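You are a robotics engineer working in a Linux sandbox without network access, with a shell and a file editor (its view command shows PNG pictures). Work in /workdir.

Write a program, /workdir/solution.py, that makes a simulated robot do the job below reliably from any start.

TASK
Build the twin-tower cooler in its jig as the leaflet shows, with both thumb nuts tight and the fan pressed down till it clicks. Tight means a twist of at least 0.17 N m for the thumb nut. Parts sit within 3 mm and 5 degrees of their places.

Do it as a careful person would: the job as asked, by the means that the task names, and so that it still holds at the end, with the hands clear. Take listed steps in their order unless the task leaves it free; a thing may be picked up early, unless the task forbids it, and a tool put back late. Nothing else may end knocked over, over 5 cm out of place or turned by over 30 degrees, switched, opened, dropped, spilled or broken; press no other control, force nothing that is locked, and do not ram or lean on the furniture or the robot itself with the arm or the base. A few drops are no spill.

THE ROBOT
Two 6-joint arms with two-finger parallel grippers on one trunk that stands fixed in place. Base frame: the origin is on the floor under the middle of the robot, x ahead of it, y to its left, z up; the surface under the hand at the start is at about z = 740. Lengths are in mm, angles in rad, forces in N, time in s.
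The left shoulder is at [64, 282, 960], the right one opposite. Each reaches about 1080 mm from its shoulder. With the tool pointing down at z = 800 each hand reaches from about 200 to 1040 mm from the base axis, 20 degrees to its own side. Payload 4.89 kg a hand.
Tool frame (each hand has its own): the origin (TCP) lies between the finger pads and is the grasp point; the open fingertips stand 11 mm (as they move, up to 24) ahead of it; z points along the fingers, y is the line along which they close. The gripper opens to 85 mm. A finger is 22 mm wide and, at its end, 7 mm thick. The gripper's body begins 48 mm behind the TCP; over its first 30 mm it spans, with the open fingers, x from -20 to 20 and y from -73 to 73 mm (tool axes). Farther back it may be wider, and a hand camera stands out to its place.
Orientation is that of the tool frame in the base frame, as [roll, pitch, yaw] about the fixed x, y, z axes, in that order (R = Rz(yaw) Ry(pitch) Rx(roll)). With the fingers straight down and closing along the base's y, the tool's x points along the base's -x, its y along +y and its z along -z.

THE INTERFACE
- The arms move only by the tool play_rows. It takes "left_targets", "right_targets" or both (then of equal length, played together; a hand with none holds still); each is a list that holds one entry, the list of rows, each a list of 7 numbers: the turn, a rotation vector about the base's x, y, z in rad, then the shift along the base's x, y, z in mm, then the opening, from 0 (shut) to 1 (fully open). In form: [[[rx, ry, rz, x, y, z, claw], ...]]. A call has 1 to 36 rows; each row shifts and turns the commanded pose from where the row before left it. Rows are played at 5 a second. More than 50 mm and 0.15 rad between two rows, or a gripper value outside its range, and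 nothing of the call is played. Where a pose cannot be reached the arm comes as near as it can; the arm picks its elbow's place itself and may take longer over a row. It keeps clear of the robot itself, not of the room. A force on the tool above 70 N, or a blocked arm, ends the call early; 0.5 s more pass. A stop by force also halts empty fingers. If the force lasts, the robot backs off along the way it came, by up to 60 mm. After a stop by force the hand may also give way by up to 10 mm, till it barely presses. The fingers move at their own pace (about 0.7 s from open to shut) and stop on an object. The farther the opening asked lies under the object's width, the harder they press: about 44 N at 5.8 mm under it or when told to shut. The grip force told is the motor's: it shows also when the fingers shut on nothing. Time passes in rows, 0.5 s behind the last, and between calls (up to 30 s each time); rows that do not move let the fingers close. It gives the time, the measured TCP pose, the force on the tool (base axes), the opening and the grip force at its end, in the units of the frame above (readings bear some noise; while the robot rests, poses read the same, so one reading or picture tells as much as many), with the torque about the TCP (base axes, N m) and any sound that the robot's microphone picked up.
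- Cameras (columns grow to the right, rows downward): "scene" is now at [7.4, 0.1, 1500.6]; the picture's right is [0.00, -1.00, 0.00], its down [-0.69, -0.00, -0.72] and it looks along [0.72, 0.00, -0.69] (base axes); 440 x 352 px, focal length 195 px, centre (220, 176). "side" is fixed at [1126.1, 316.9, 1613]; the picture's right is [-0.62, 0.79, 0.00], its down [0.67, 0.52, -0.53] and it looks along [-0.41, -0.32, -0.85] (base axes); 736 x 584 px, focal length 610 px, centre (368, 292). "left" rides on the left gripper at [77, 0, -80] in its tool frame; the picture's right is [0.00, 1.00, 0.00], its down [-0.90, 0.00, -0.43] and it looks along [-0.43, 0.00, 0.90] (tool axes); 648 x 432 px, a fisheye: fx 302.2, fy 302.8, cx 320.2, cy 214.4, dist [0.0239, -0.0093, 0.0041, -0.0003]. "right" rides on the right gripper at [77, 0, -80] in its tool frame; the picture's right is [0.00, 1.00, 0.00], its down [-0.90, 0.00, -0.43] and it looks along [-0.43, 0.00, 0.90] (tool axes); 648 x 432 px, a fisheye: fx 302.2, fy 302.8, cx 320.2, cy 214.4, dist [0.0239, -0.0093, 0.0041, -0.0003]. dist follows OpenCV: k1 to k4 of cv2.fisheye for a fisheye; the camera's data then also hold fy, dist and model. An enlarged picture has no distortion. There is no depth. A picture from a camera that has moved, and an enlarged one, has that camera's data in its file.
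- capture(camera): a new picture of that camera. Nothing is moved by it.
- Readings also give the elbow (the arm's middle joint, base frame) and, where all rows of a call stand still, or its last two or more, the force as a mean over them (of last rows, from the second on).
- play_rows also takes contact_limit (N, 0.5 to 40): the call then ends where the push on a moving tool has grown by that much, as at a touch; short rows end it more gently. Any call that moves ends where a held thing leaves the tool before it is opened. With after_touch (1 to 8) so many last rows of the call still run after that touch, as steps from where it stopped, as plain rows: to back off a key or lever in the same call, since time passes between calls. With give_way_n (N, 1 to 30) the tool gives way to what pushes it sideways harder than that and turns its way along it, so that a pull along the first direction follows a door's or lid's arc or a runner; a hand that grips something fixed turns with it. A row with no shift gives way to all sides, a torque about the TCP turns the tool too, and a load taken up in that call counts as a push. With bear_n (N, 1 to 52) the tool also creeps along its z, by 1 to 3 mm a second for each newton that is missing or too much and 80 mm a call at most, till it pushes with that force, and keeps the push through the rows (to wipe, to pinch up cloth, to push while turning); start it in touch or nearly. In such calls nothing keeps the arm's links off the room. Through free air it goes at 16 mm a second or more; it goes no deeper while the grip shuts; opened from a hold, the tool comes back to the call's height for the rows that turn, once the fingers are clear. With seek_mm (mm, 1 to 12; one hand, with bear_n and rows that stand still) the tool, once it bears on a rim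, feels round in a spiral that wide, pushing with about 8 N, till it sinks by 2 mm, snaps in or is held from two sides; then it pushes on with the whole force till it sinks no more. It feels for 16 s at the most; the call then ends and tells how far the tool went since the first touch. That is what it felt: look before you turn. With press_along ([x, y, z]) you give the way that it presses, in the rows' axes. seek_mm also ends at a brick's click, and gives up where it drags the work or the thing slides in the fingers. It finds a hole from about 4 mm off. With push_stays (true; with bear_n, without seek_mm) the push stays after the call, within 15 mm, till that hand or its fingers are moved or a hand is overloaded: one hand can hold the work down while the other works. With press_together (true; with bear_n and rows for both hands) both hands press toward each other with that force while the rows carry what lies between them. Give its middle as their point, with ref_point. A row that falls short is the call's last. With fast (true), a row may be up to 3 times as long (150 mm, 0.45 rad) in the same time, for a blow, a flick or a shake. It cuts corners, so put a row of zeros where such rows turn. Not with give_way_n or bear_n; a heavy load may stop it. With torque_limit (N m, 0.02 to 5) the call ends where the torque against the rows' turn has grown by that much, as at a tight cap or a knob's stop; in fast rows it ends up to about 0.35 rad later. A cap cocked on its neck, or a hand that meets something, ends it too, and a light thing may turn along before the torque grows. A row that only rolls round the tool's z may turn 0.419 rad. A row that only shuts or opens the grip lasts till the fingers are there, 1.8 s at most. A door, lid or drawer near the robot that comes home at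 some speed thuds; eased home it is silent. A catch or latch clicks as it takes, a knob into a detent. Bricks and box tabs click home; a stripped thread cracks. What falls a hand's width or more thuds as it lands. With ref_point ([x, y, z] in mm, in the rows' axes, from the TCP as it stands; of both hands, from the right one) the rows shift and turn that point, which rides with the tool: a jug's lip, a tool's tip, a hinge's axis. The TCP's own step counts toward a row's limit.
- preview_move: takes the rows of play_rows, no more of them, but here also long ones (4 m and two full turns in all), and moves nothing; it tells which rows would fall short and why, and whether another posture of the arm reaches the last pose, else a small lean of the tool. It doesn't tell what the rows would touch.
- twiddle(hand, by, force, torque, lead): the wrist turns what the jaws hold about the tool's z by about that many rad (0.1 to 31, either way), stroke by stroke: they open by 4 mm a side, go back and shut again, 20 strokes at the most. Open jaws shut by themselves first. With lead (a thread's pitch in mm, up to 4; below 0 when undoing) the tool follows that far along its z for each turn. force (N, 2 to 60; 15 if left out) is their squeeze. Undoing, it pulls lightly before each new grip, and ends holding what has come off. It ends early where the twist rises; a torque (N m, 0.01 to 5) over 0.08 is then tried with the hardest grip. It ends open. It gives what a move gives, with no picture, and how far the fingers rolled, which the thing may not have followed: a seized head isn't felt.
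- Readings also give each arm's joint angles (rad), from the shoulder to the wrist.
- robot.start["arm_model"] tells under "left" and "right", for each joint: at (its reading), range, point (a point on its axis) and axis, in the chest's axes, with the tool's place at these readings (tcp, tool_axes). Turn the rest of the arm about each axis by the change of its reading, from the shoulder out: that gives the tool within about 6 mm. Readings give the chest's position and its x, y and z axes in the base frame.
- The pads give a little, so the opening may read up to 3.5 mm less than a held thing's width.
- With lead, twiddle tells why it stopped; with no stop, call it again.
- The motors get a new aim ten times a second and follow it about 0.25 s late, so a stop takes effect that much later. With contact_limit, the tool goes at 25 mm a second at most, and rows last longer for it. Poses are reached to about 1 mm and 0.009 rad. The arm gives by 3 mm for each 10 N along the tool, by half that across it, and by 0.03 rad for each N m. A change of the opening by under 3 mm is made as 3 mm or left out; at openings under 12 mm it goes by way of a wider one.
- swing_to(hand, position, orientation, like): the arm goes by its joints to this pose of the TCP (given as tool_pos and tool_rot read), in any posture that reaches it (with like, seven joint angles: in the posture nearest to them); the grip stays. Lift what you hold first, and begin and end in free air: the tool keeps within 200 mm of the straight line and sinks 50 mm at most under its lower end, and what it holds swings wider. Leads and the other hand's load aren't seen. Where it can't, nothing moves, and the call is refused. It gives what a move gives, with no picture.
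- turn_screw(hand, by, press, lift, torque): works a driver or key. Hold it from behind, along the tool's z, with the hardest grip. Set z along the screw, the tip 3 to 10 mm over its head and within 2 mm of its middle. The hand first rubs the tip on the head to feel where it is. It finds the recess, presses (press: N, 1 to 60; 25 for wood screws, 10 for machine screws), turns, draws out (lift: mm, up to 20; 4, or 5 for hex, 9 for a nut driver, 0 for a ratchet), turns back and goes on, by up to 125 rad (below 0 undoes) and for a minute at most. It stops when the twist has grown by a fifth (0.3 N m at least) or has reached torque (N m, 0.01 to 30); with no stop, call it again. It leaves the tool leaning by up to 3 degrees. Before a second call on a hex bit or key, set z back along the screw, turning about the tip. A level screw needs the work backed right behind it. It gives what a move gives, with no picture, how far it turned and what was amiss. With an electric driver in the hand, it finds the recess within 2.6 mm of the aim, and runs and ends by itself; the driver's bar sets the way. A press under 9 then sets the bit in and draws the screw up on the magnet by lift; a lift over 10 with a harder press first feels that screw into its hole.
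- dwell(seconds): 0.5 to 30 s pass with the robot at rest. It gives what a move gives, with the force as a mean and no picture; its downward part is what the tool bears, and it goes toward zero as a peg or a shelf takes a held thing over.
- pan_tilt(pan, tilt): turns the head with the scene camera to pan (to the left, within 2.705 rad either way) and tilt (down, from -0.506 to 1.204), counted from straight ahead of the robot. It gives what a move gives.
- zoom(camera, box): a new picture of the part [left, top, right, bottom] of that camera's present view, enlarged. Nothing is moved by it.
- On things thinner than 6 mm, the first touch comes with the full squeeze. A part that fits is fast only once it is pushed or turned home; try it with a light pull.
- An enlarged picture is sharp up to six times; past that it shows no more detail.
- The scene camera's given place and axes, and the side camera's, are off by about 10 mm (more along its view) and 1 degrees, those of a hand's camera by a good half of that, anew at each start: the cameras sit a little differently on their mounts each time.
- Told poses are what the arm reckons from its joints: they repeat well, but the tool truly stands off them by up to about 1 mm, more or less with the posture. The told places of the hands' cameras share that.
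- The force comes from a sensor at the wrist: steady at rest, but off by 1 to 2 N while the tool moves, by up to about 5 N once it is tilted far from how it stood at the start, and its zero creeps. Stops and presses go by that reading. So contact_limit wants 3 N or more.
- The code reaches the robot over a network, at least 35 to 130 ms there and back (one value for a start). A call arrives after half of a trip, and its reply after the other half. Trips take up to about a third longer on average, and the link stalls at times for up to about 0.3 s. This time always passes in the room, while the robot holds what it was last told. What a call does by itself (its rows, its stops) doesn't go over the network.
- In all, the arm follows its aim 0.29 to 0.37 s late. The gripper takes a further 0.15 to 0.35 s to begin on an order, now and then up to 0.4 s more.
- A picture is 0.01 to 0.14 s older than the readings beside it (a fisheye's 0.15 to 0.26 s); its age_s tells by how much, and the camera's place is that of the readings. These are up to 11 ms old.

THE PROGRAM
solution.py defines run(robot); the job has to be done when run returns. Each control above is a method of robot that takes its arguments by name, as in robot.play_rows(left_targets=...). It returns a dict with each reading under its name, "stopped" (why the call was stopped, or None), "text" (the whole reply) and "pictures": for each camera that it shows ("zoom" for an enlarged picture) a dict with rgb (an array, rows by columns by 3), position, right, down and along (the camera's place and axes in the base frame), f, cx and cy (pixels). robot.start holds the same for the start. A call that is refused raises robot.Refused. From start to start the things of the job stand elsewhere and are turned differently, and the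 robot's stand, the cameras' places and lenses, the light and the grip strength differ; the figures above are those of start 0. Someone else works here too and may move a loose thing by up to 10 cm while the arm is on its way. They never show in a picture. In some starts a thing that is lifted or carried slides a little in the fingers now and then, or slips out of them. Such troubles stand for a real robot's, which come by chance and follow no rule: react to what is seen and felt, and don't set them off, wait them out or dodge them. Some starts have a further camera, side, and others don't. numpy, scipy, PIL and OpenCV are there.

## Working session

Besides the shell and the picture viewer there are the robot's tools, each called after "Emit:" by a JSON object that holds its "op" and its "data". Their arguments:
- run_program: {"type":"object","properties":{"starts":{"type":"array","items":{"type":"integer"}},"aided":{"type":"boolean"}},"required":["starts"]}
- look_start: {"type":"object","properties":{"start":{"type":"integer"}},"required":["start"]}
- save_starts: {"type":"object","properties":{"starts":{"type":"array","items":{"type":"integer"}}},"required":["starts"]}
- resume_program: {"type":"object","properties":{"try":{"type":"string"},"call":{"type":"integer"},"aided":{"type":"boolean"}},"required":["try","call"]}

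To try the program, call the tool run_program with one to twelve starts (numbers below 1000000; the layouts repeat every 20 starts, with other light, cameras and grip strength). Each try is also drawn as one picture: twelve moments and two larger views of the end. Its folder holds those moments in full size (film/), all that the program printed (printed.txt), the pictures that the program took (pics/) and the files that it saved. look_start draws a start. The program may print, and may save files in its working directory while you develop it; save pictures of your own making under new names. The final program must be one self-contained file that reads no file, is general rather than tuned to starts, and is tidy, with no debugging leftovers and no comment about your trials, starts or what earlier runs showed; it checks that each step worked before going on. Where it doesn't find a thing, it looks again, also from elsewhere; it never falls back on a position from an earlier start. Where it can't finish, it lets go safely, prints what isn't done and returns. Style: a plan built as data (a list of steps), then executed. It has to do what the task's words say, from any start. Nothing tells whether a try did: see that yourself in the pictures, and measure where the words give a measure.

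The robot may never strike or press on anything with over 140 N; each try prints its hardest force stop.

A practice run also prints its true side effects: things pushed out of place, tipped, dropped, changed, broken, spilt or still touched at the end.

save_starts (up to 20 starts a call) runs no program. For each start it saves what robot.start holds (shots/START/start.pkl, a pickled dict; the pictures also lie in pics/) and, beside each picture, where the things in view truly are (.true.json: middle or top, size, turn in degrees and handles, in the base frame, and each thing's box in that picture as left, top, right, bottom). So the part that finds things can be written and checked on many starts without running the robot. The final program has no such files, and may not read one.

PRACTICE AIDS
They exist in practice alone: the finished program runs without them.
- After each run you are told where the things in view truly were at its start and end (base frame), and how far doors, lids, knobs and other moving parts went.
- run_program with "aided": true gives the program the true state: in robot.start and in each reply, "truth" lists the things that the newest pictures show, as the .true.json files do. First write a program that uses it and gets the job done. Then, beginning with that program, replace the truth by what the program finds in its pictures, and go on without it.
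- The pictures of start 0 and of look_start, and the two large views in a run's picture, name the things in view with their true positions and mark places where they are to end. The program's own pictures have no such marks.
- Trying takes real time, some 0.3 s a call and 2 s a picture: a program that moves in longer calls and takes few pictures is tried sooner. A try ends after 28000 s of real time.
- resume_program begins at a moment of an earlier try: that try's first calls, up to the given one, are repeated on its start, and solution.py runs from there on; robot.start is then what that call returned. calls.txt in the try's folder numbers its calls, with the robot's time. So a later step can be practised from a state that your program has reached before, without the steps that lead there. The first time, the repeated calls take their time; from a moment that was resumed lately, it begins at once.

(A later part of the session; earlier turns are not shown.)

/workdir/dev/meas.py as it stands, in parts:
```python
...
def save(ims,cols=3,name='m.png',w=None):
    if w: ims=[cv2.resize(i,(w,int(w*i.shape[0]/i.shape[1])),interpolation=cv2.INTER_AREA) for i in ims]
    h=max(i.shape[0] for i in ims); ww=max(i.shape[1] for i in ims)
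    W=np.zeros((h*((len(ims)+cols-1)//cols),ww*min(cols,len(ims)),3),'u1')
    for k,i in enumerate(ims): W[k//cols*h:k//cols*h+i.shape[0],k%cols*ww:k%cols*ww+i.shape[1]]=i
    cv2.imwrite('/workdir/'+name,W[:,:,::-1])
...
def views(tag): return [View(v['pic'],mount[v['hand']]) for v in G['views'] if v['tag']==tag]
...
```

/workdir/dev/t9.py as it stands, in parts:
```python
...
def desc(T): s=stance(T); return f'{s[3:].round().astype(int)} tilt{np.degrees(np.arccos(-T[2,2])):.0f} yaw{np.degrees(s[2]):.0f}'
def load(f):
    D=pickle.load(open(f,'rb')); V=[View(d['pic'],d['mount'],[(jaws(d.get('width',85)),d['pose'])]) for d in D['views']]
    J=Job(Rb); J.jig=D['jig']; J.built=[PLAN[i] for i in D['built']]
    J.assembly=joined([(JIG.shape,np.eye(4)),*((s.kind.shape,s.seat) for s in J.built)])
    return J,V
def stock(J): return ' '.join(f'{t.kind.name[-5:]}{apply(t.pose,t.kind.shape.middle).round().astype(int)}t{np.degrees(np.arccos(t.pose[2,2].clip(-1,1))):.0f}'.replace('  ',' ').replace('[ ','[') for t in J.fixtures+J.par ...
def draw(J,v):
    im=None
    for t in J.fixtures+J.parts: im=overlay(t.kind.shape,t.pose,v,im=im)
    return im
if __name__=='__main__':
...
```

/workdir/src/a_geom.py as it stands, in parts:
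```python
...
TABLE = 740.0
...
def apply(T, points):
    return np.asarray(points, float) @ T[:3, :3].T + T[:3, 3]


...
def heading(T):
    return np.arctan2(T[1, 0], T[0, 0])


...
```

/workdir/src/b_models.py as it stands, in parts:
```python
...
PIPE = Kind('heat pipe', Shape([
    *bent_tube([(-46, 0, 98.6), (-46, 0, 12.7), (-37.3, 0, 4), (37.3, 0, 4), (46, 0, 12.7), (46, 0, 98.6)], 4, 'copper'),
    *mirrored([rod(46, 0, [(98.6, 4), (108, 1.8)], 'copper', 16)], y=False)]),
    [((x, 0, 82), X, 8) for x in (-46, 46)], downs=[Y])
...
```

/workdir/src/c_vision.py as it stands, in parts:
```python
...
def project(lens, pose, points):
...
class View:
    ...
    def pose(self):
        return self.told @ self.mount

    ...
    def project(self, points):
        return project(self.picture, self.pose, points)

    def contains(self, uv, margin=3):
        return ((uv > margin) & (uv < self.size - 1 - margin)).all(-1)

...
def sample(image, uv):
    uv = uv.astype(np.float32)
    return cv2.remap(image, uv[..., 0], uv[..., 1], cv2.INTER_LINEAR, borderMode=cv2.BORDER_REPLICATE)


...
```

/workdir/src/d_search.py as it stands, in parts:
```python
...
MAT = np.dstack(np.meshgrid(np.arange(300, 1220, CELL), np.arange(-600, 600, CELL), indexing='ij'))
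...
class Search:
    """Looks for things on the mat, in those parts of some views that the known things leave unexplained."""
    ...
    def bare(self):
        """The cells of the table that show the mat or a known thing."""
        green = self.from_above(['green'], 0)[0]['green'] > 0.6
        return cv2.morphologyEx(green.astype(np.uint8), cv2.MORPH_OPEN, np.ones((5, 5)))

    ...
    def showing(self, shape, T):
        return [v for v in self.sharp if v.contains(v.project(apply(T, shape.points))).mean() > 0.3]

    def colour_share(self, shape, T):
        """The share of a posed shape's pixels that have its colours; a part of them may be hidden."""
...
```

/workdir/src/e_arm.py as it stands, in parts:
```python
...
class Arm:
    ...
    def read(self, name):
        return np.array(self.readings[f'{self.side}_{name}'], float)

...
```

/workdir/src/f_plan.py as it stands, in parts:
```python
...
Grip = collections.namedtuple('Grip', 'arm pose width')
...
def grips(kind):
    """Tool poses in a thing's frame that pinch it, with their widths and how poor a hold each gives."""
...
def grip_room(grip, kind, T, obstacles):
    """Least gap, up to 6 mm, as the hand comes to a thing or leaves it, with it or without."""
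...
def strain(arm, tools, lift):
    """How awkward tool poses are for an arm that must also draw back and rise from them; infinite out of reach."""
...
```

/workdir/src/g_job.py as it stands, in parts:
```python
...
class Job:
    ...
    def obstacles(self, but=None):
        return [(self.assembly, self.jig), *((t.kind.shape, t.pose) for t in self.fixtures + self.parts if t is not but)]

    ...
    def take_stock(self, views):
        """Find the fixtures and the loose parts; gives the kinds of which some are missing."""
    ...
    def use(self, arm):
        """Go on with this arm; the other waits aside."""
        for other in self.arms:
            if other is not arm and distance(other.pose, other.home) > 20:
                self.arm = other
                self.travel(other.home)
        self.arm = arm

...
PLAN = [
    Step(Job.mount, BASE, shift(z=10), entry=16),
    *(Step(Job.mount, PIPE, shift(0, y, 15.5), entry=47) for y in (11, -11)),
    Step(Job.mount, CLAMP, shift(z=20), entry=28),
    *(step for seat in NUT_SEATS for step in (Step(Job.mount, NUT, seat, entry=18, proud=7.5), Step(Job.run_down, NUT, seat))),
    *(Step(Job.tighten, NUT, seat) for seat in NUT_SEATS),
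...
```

View /workdir/m.png

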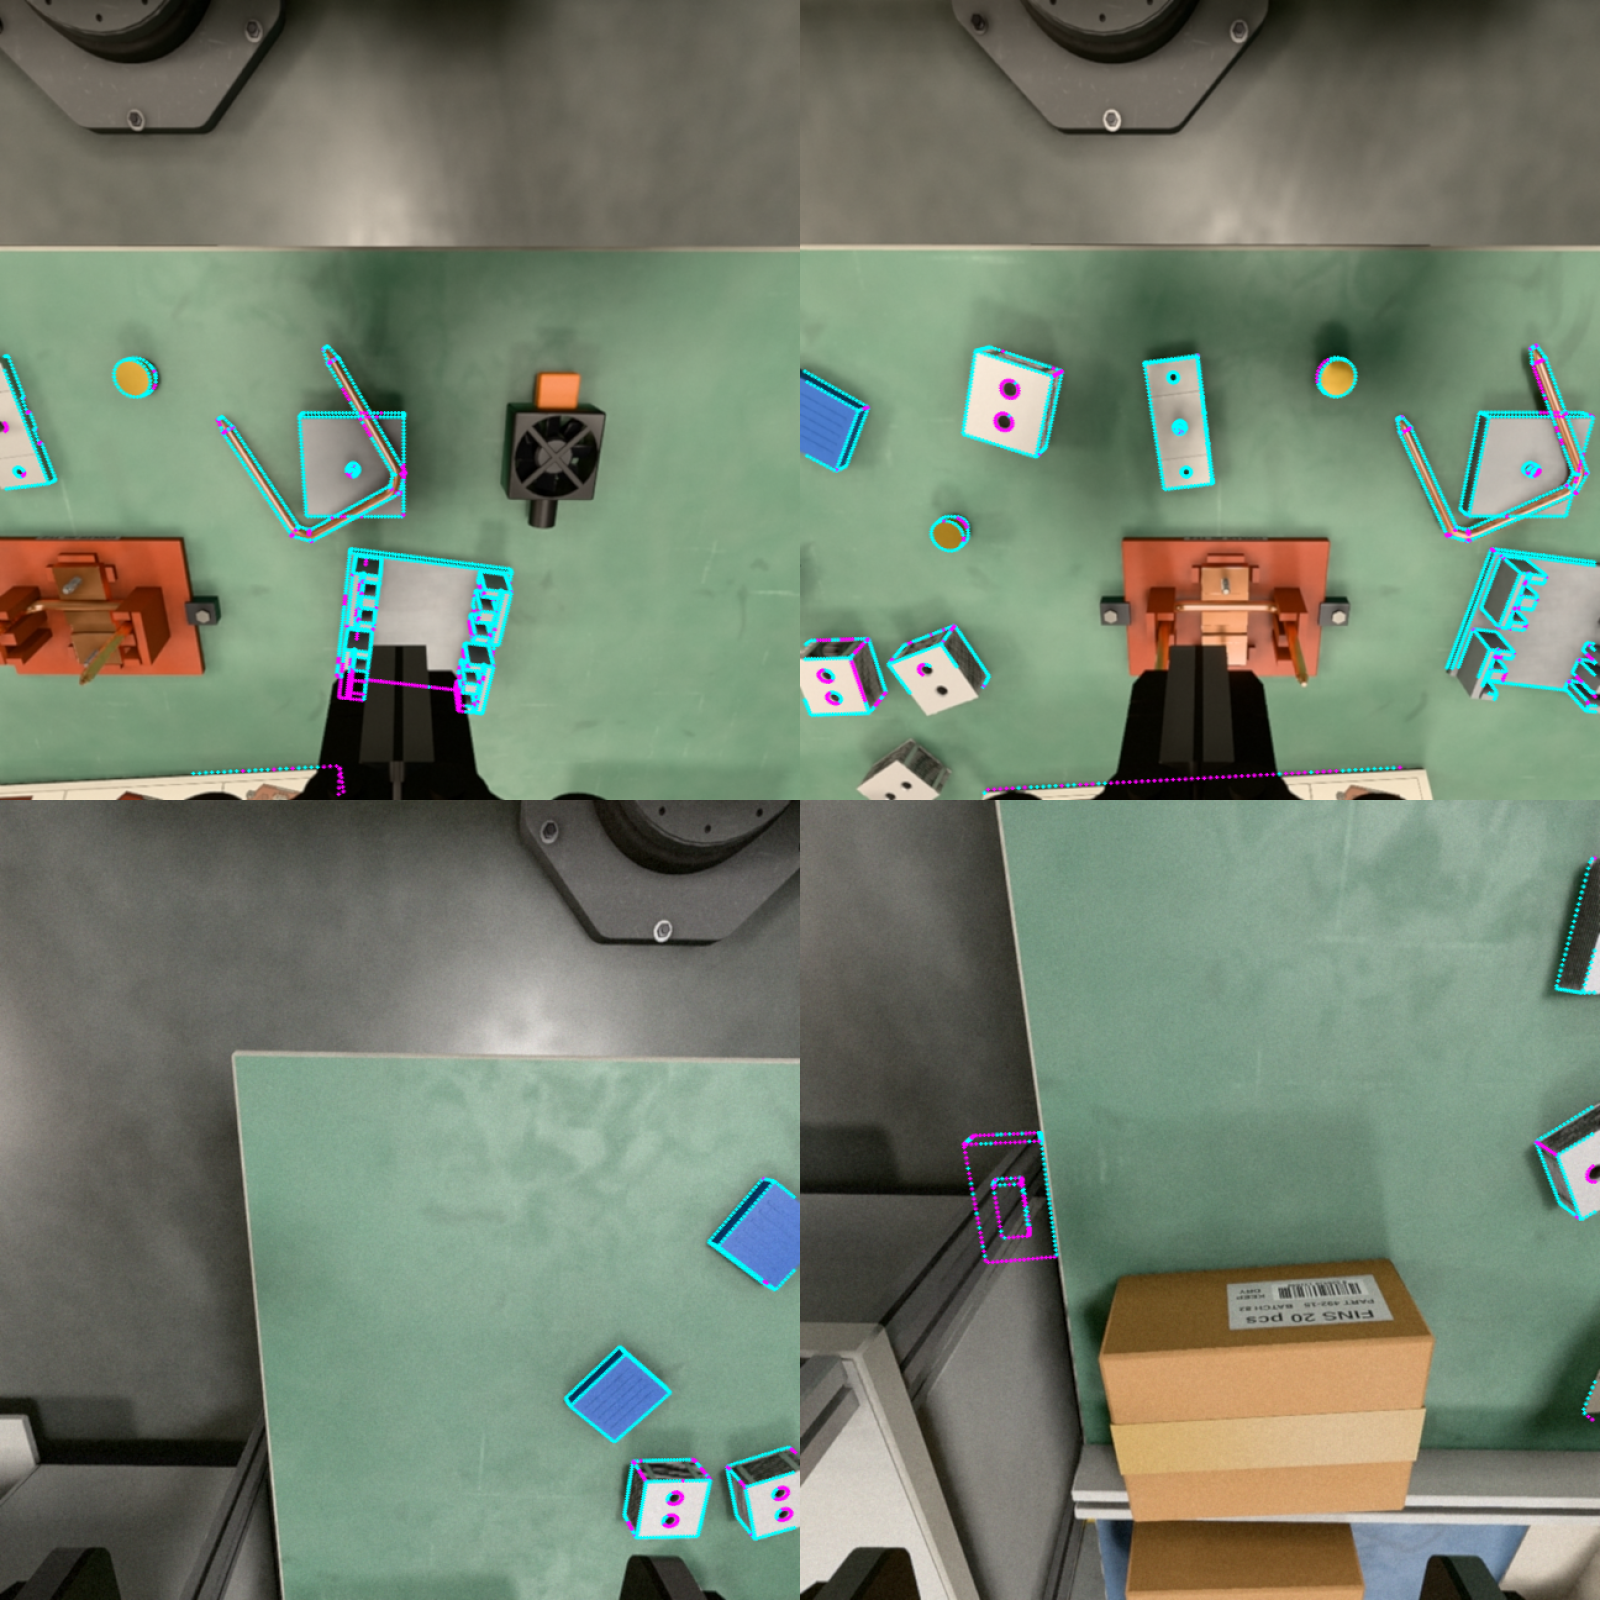

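```bash
cd /workdir && cat > dev/t10.py <<'E'
# candidates of one kind: t10.py FILE KIND
__name__='x'; exec(open('/workdir/dev/t9.py').read())
J,V=load(sys.argv[1]); K=globals()[sys.argv[2]]
_c=Search.candidates
def cands(self,kind,hints,thorough):
    for b in _c(self,kind,hints,thorough):
        if kind is K:
            for q,T in b: print(thorough,f'q{q:.2f} c{self.colour_share(kind.shape,T):.2f}',apply(T,kind.shape.middle).round(),f't{np.degrees(np.arccos(T[2,2].clip(-1,1))):.0f} yaw{np.degrees(heading(T)):.0f}',len(self.showing(kind.shape,T)))
        yield b
Search.candidates=cands
J.take_stock(V); print(stock(J))
E
python dev/t10.py runs/017_start121/stock018.pkl FAN | head -30;  python dev/t10.py runs/017_start125/stock012.pkl PACK | head -40
```

```text
False q0.76 c0.51 [547. 503. 758.] t90 yaw179 1
False q0.76 c0.52 [547. 504. 755.] t90 yaw159 1
False q0.28 c0.64 [ 841. -523.  759.] t90 yaw104 2
False q0.26 c0.70 [ 838. -521.  780.] t108 yaw-56 1
False q0.29 c0.70 [ 863. -526.  759.] t90 yaw94 1
False q0.38 c0.74 [ 864. -524.  768.] t104 yaw-139 1
False q0.33 c0.66 [ 889. -525.  759.] t90 yaw96 1
False q0.39 c0.70 [ 889. -527.  762.] t104 yaw-111 1
False q0.28 c0.56 [ 825. -518.  759.] t90 yaw129 2
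False q0.28 c0.65 [ 833. -528.  774.] t130 yaw-53 1
True q0.33 c0.27 [664. 144. 840.] t9 yaw96 3
True q0.33 c0.27 [666. 148. 842.] t5 yaw89 3
True q0.30 c0.25 [669. 148. 839.] t11 yaw90 3
True q0.30 c0.32 [686. 152. 846.] t12 yaw105 4
True q0.29 c0.35 [688. 150. 846.] t9 yaw105 3
True q0.26 c0.69 [659. 150. 903.] t12 yaw86 2
True q0.41 c0.70 [669. 146. 895.] t1 yaw89 2
True q0.76 c0.51 [547. 503. 758.] t90 yaw179 1
True q0.76 c0.52 [547. 504. 755.] t90 yaw159 1
True q0.41 c0.82 [ 857. -510.  793.] t0 yaw91 2
True q0.56 c0.79 [ 864. -502.  809.] t18 yaw90 1
True q0.26 c0.73 [ 839. -530.  770.] t90 yaw9 2
True q0.29 c0.70 [ 847. -546.  775.] t106 yaw-0 1
True q0.28 c0.64 [ 841. -523.  759.] t90 yaw104 2
True q0.27 c0.76 [ 844. -535.  787.] t137 yaw-71 1
True q0.32 c0.80 [ 835. -521.  793.] t0 yaw-0 2
True q0.33 c0.86 [ 841. -520.  807.] t12 yaw-17 2
True q0.29 c0.76 [ 861. -529.  770.] t90 yaw-14 1
True q0.36 c0.74 [ 872. -545.  770.] t97 yaw-9 1
True q0.29 c0.70 [ 863. -526.  759.] t90 yaw94 1
False q0.64 c0.93 [751.  -9. 755.] t0 yaw109 4
False q0.61 c0.85 [ 742. -100.  755.] t0 yaw26 4
False q0.26 c0.89 [ 868. -544.  755.] t0 yaw37 1
False q0.26 c0.85 [ 814. -542.  755.] t0 yaw81 2
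False q0.25 c0.98 [ 766. -549.  755.] t0 yaw61 2
False q0.26 c0.93 [ 881. -562.  755.] t0 yaw2 1
False q0.26 c0.92 [ 793. -547.  755.] t0 yaw-1 2
False q0.62 c0.81 [ 851. -139.  755.] t0 yaw51 6
False q0.24 c0.89 [ 775. -528.  755.] t0 yaw68 2
False q0.28 c0.92 [ 755. -531.  755.] t0 yaw14 2
False q0.23 c0.78 [ 836. -538.  755.] t0 yaw-166 2
False q0.26 c0.80 [ 798. -525.  755.] t0 yaw114 2
True q0.37 c0.04 [783. 191. 802.] t4 yaw89 4
True q0.46 c0.04 [783. 187. 813.] t6 yaw93 3
True q0.39 c0.04 [790. 193. 829.] t24 yaw90 3
True q0.38 c0.04 [792. 193. 831.] t28 yaw84 3
True q0.40 c0.03 [795. 207. 814.] t5 yaw93 4
True q0.46 c0.04 [793. 192. 833.] t29 yaw83 3
True q0.44 c0.03 [780. 196. 922.] t29 yaw84 1
True q0.48 c0.00 [786. 108. 809.] t25 yaw90 3
True q0.49 c0.00 [783. 108. 812.] t1 yaw90 4
True q0.46 c0.00 [785. 108. 811.] t17 yaw90 4
True q0.53 c0.00 [794. 109. 819.] t5 yaw91 3
True q0.54 c0.00 [794. 113. 829.] t19 yaw93 3
True q0.55 c0.00 [794. 113. 829.] t19 yaw93 3
True q0.48 c0.00 [792. 106. 829.] t12 yaw92 3
True q0.38 c0.04 [792. 193. 831.] t29 yaw84 3
True q0.46 c0.04 [793. 193. 832.] t29 yaw83 3
True q0.38 c0.03 [795. 205. 822.] t15 yaw90 4
True q0.33 c0.04 [783. 200. 889.] t30 yaw94 1
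True q0.46 c0.00 [785. 108. 811.] t17 yaw90 4
True q0.41 c0.00 [785. 112. 849.] t15 yaw93 1
True q0.55 c0.00 [794. 113. 829.] t19 yaw93 3
True q0.45 c0.00 [783. 116. 857.] t23 yaw94 1
True q0.26 c0.89 [ 868. -544.  755.] t0 yaw37 1
True q0.22 c0.91 [ 865. -542.  794.] t10 yaw41 1
True q0.23 c0.88 [ 865. -532.  765.] t90 yaw115 1
True q0.25 c0.88 [ 869. -525.  773.] t95 yaw-13 1
True q0.30 c0.87 [ 791. -523.  768.] t90 yaw-147 2
True q0.28 c0.84 [ 788. -520.  773.] t100 yaw-158 2
```

```bash
cd /workdir && cat > dev/t11.py <<'E'
__name__='x'; exec(open('/workdir/dev/t9.py').read())
ims=[]
for f in sys.argv[1:]:
    J,V=load(f); S=Search(V,[(J.assembly,J.jig)])
    pts=np.dstack([MAT,np.full(MAT.shape[:2],TABLE)]); tot=0;cnt=0
    for v,free in zip(S.views,S.open):
        uv=v.project(pts); w=(v.contains(uv)*sample(free,uv))[...,None]; tot=tot+w*sample(np.float32(v.picture['rgb']),uv); cnt=cnt+w
    im=(tot/np.maximum(cnt,1)).astype('u1'); cv2.drawContours(im,cv2.findContours(S.mat,0,2)[0],-1,(255,0,255))
    ims+=[im[::-1,::-1],np.dstack([S.bare()*255]*3)[::-1,::-1]]
save(ims,4)
E
python dev/t11.py runs/017_start125/stock012.pkl runs/017_start121/stock018.pkl runs/017_start122/stock048.pkl runs/017_start127/stock051.pkl
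```

```text
(no output)
```

View /workdir/m.png

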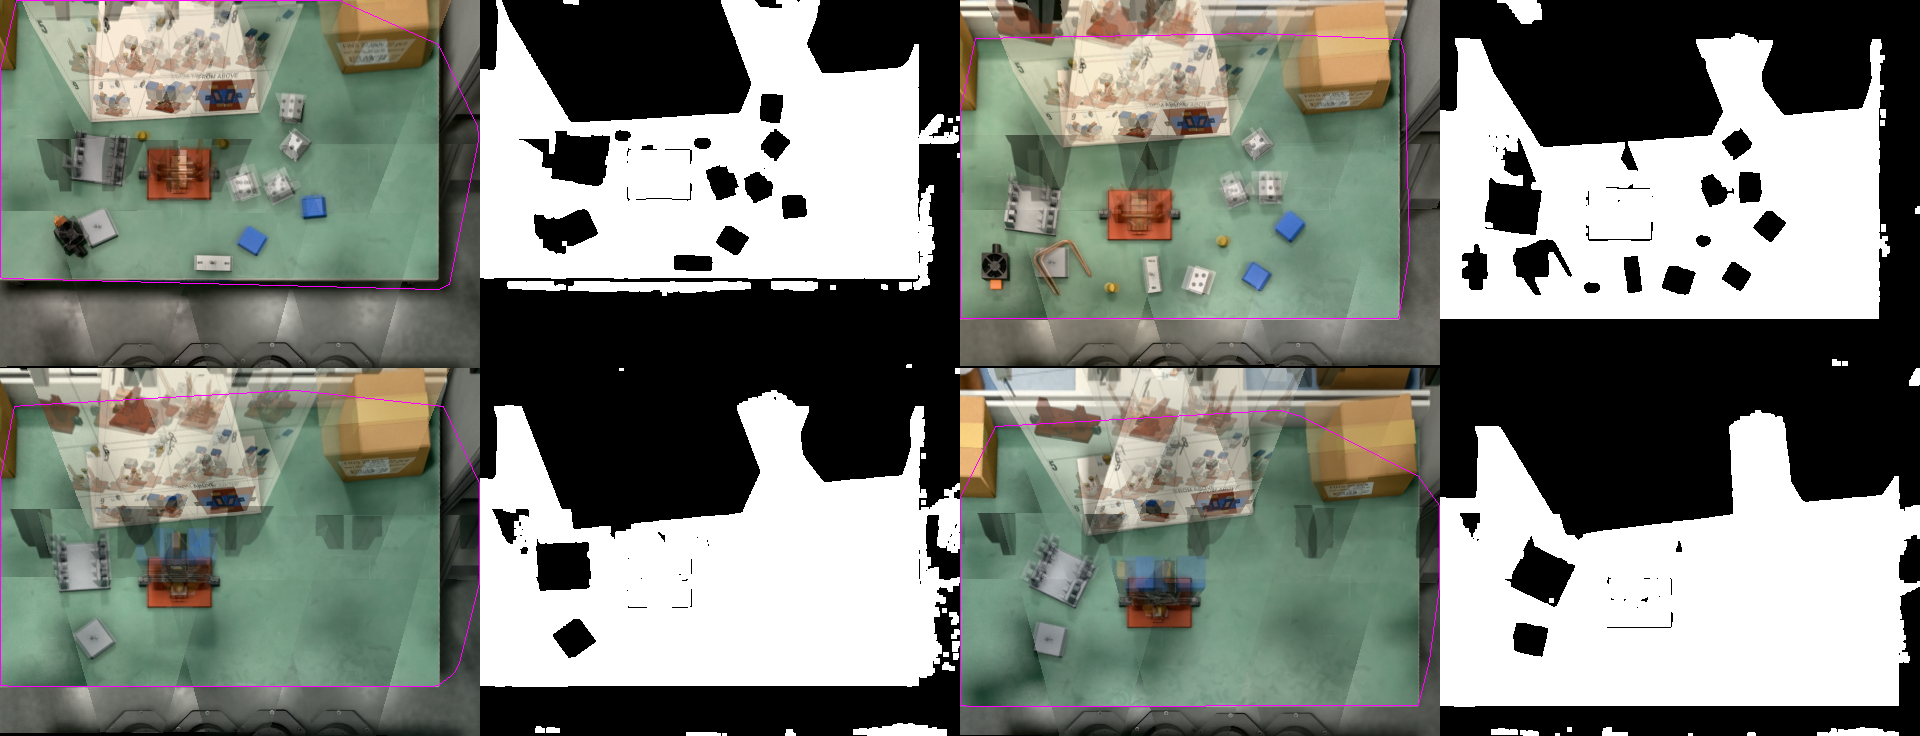

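```bash
cd /workdir && cat > dev/t12.py <<'E'
__name__='x'; exec(open('/workdir/dev/t9.py').read())
import matplotlib; matplotlib.use('Agg')
E
cat > dev/t12.py <<'E'
__name__='x'; exec(open('/workdir/dev/t9.py').read())
for f in sys.argv[1:]:
    J,V=load(f); S=Search(V,[(J.assembly,J.jig)])
    pts=np.dstack([MAT,np.full(MAT.shape[:2],TABLE)]); b=S.bare()>0
    for k in (4,5):
        v=S.views[k]; light,red,blue=np.moveaxis(v.features,2,0); mat=(red<-0.12)&(blue<0.06)&(light>4.5); tint=np.median(v.features[mat],0)
        uv=v.project(pts); ok=v.contains(uv)&(sample(S.open[k],uv)>0.9); F=sample(v.features,uv)
        fl=ok&(MAT[...,1]<-510)&b; mt=ok&(MAT[...,1]>-480)&(MAT[...,1]<0)&(MAT[...,0]>560)&(MAT[...,0]<1000)&cv2.erode(b.astype('u1'),np.ones((5,5))).astype(bool)
        if fl.sum(): print(f[-20:],k,'tint',tint,'floor',fl.sum(),np.percentile(F[fl],[5,50,95],axis=0).T.ravel(),'mat',np.percentile(F[mt],[1,50,99],axis=0).T.ravel())
E
python dev/t12.py runs/017_start125/stock012.pkl runs/017_start121/stock018.pkl runs/017_start122/stock048.pkl runs/017_start127/stock051.pkl; cat dev/t4.py
```

```text
tart125/stock012.pkl 4 tint [ 5.17 -0.25 -0.11] floor 721 [ 3.41  4.04  4.36 -0.09 -0.05 -0.03 -0.15 -0.11 -0.08] mat [ 5.02  5.16  5.26 -0.31 -0.25 -0.2  -0.13 -0.11 -0.09]
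tart125/stock012.pkl 5 tint [ 5.09 -0.24 -0.11] floor 834 [ 3.45  4.17  4.43 -0.07 -0.04 -0.03 -0.16 -0.09 -0.07] mat [ 4.91  5.09  5.28 -0.32 -0.24 -0.15 -0.13 -0.11 -0.08]
tart121/stock018.pkl 4 tint [ 5.17 -0.22 -0.09] floor 137 [ 3.82  4.42  4.59 -0.07 -0.01 -0.   -0.18 -0.09 -0.07] mat [ 4.93  5.15  5.26 -0.29 -0.23 -0.17 -0.12 -0.1  -0.08]
tart121/stock018.pkl 5 tint [ 5.1  -0.22 -0.1 ] floor 29 [ 4.26  4.36  4.45 -0.03 -0.02 -0.   -0.1  -0.08 -0.06] mat [ 4.76  5.09  5.23 -0.29 -0.22 -0.16 -0.13 -0.1  -0.07]
tart122/stock048.pkl 4 tint [ 5.11 -0.28 -0.1 ] floor 3275 [ 3.54  4.19  4.52 -0.44 -0.11 -0.08 -0.17 -0.06 -0.02] mat [ 3.61  5.09  5.15 -0.35 -0.29 -0.05 -0.17 -0.11 -0.04]
tart122/stock048.pkl 5 tint [ 4.99 -0.27 -0.11] floor 1825 [ 3.6   4.06  4.42 -0.18 -0.11 -0.08 -0.1  -0.07 -0.04] mat [ 4.6   4.98  5.13 -0.4  -0.28 -0.2  -0.14 -0.11 -0.08]
tart127/stock051.pkl 4 tint [ 5.05 -0.25 -0.11] floor 4343 [ 3.66  4.83  4.98 -0.37 -0.29 -0.05 -0.24 -0.12 -0.07] mat [ 3.64  5.02  5.08 -0.34 -0.27 -0.02 -0.21 -0.11 -0.06]
tart127/stock051.pkl 5 tint [ 5.   -0.25 -0.11] floor 2462 [ 3.93  4.63  4.94 -0.37 -0.27 -0.05 -0.17 -0.12 -0.06] mat [ 4.4   5.    5.16 -0.4  -0.25 -0.17 -0.17 -0.11 -0.08]
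exec(open('/workdir/dev/sv.py').read())
for s in map(int,sys.argv[1:]):
    V,jig=calibrated(s); t=time.time(); S=Search(V,[(JIG.shape,jig)])
    th=truth(s); print(s,end=''); H=[]
    for K in (LEAFLET,HOLDER,PIPE,FAN,REST,COVER,PACK,CLAMP,BASE,NUT):
        n={PACK:4,COVER:2,NUT:2,PIPE:2}.get(K,1)
        ex=S.explain; sc=[]
        S.explain=lambda sh,T:(sc.append((S.refined(K,T,SNUG*.1)[0],S.colour_share(sh,T))),ex(sh,T))
        c=S.find(K,n,[h@shift(0,y,8) for h in H for y in (-44,-22,22,44)] if K is PIPE else ()); out=[]; S.explain=ex
        if K is HOLDER: H=c
        for T,(q,cs) in zip(c,sc):
            m=apply(T,K.shape.middle)
            d=min([np.linalg.norm(m[:2]-t['centre'][:2]) for t in th if NAMES.get(t['name'],LEAFLET) is K]+[99])
            out.append(f'{q*cs:.2f}'+(f'/{d:.0f}' if d>2.5 and K is not LEAFLET else ''))
        print('  ',K.name[-5:],*out,*['MISS']*(n-len(c)),end='')
    print(f" {time.time()-t:.0f}s",flush=True); del S.explain, S, V, ex
```

```bash
cd /workdir && cat > dev/t13.py <<'E'
__name__='x'; exec(open('/workdir/dev/t9.py').read())
J,V=load('runs/017_start121/stock019.pkl'); J.take_stock(V); pickle.dump([(t.kind.name,t.pose) for t in J.fixtures+J.parts]+[J.bare],open('dev/st.pkl','wb'))
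p=[t for t in J.parts if t.kind is PIPE][0]; step=PLAN[2]; seats=[J.jig@step.seat@A for A in PIPE.alike]
poses,widths,costs=grips(PIPE); ob=J.obstacles(p)
for arm in J.arms:
    a=strain(arm,p.pose@poses,60); b=np.min([strain(arm,T@poses,72) for T in seats],0)
    ok=np.isfinite(a+b); print(arm.side,np.isfinite(a).sum(),np.isfinite(b).sum(),ok.sum())
    for g in np.flatnonzero(ok):
        G=Grip(arm,poses[g],widths[g]); r=grip_room(G,PIPE,p.pose,ob)
        if r>0: print(costs[g],desc(p.pose@poses[g]),round(r,1),[(desc(T@poses[g]),round(strain(arm,(T@poses[g])[None],72)[0]),round(grip_room(G,PIPE,T,ob),1)) for T in seats if np.isfinite(strain(arm,(T@poses[g])[None],72))])
E
python dev/t13.py | head -40
```

```text
left 60 112 0
right 36 80 0
```

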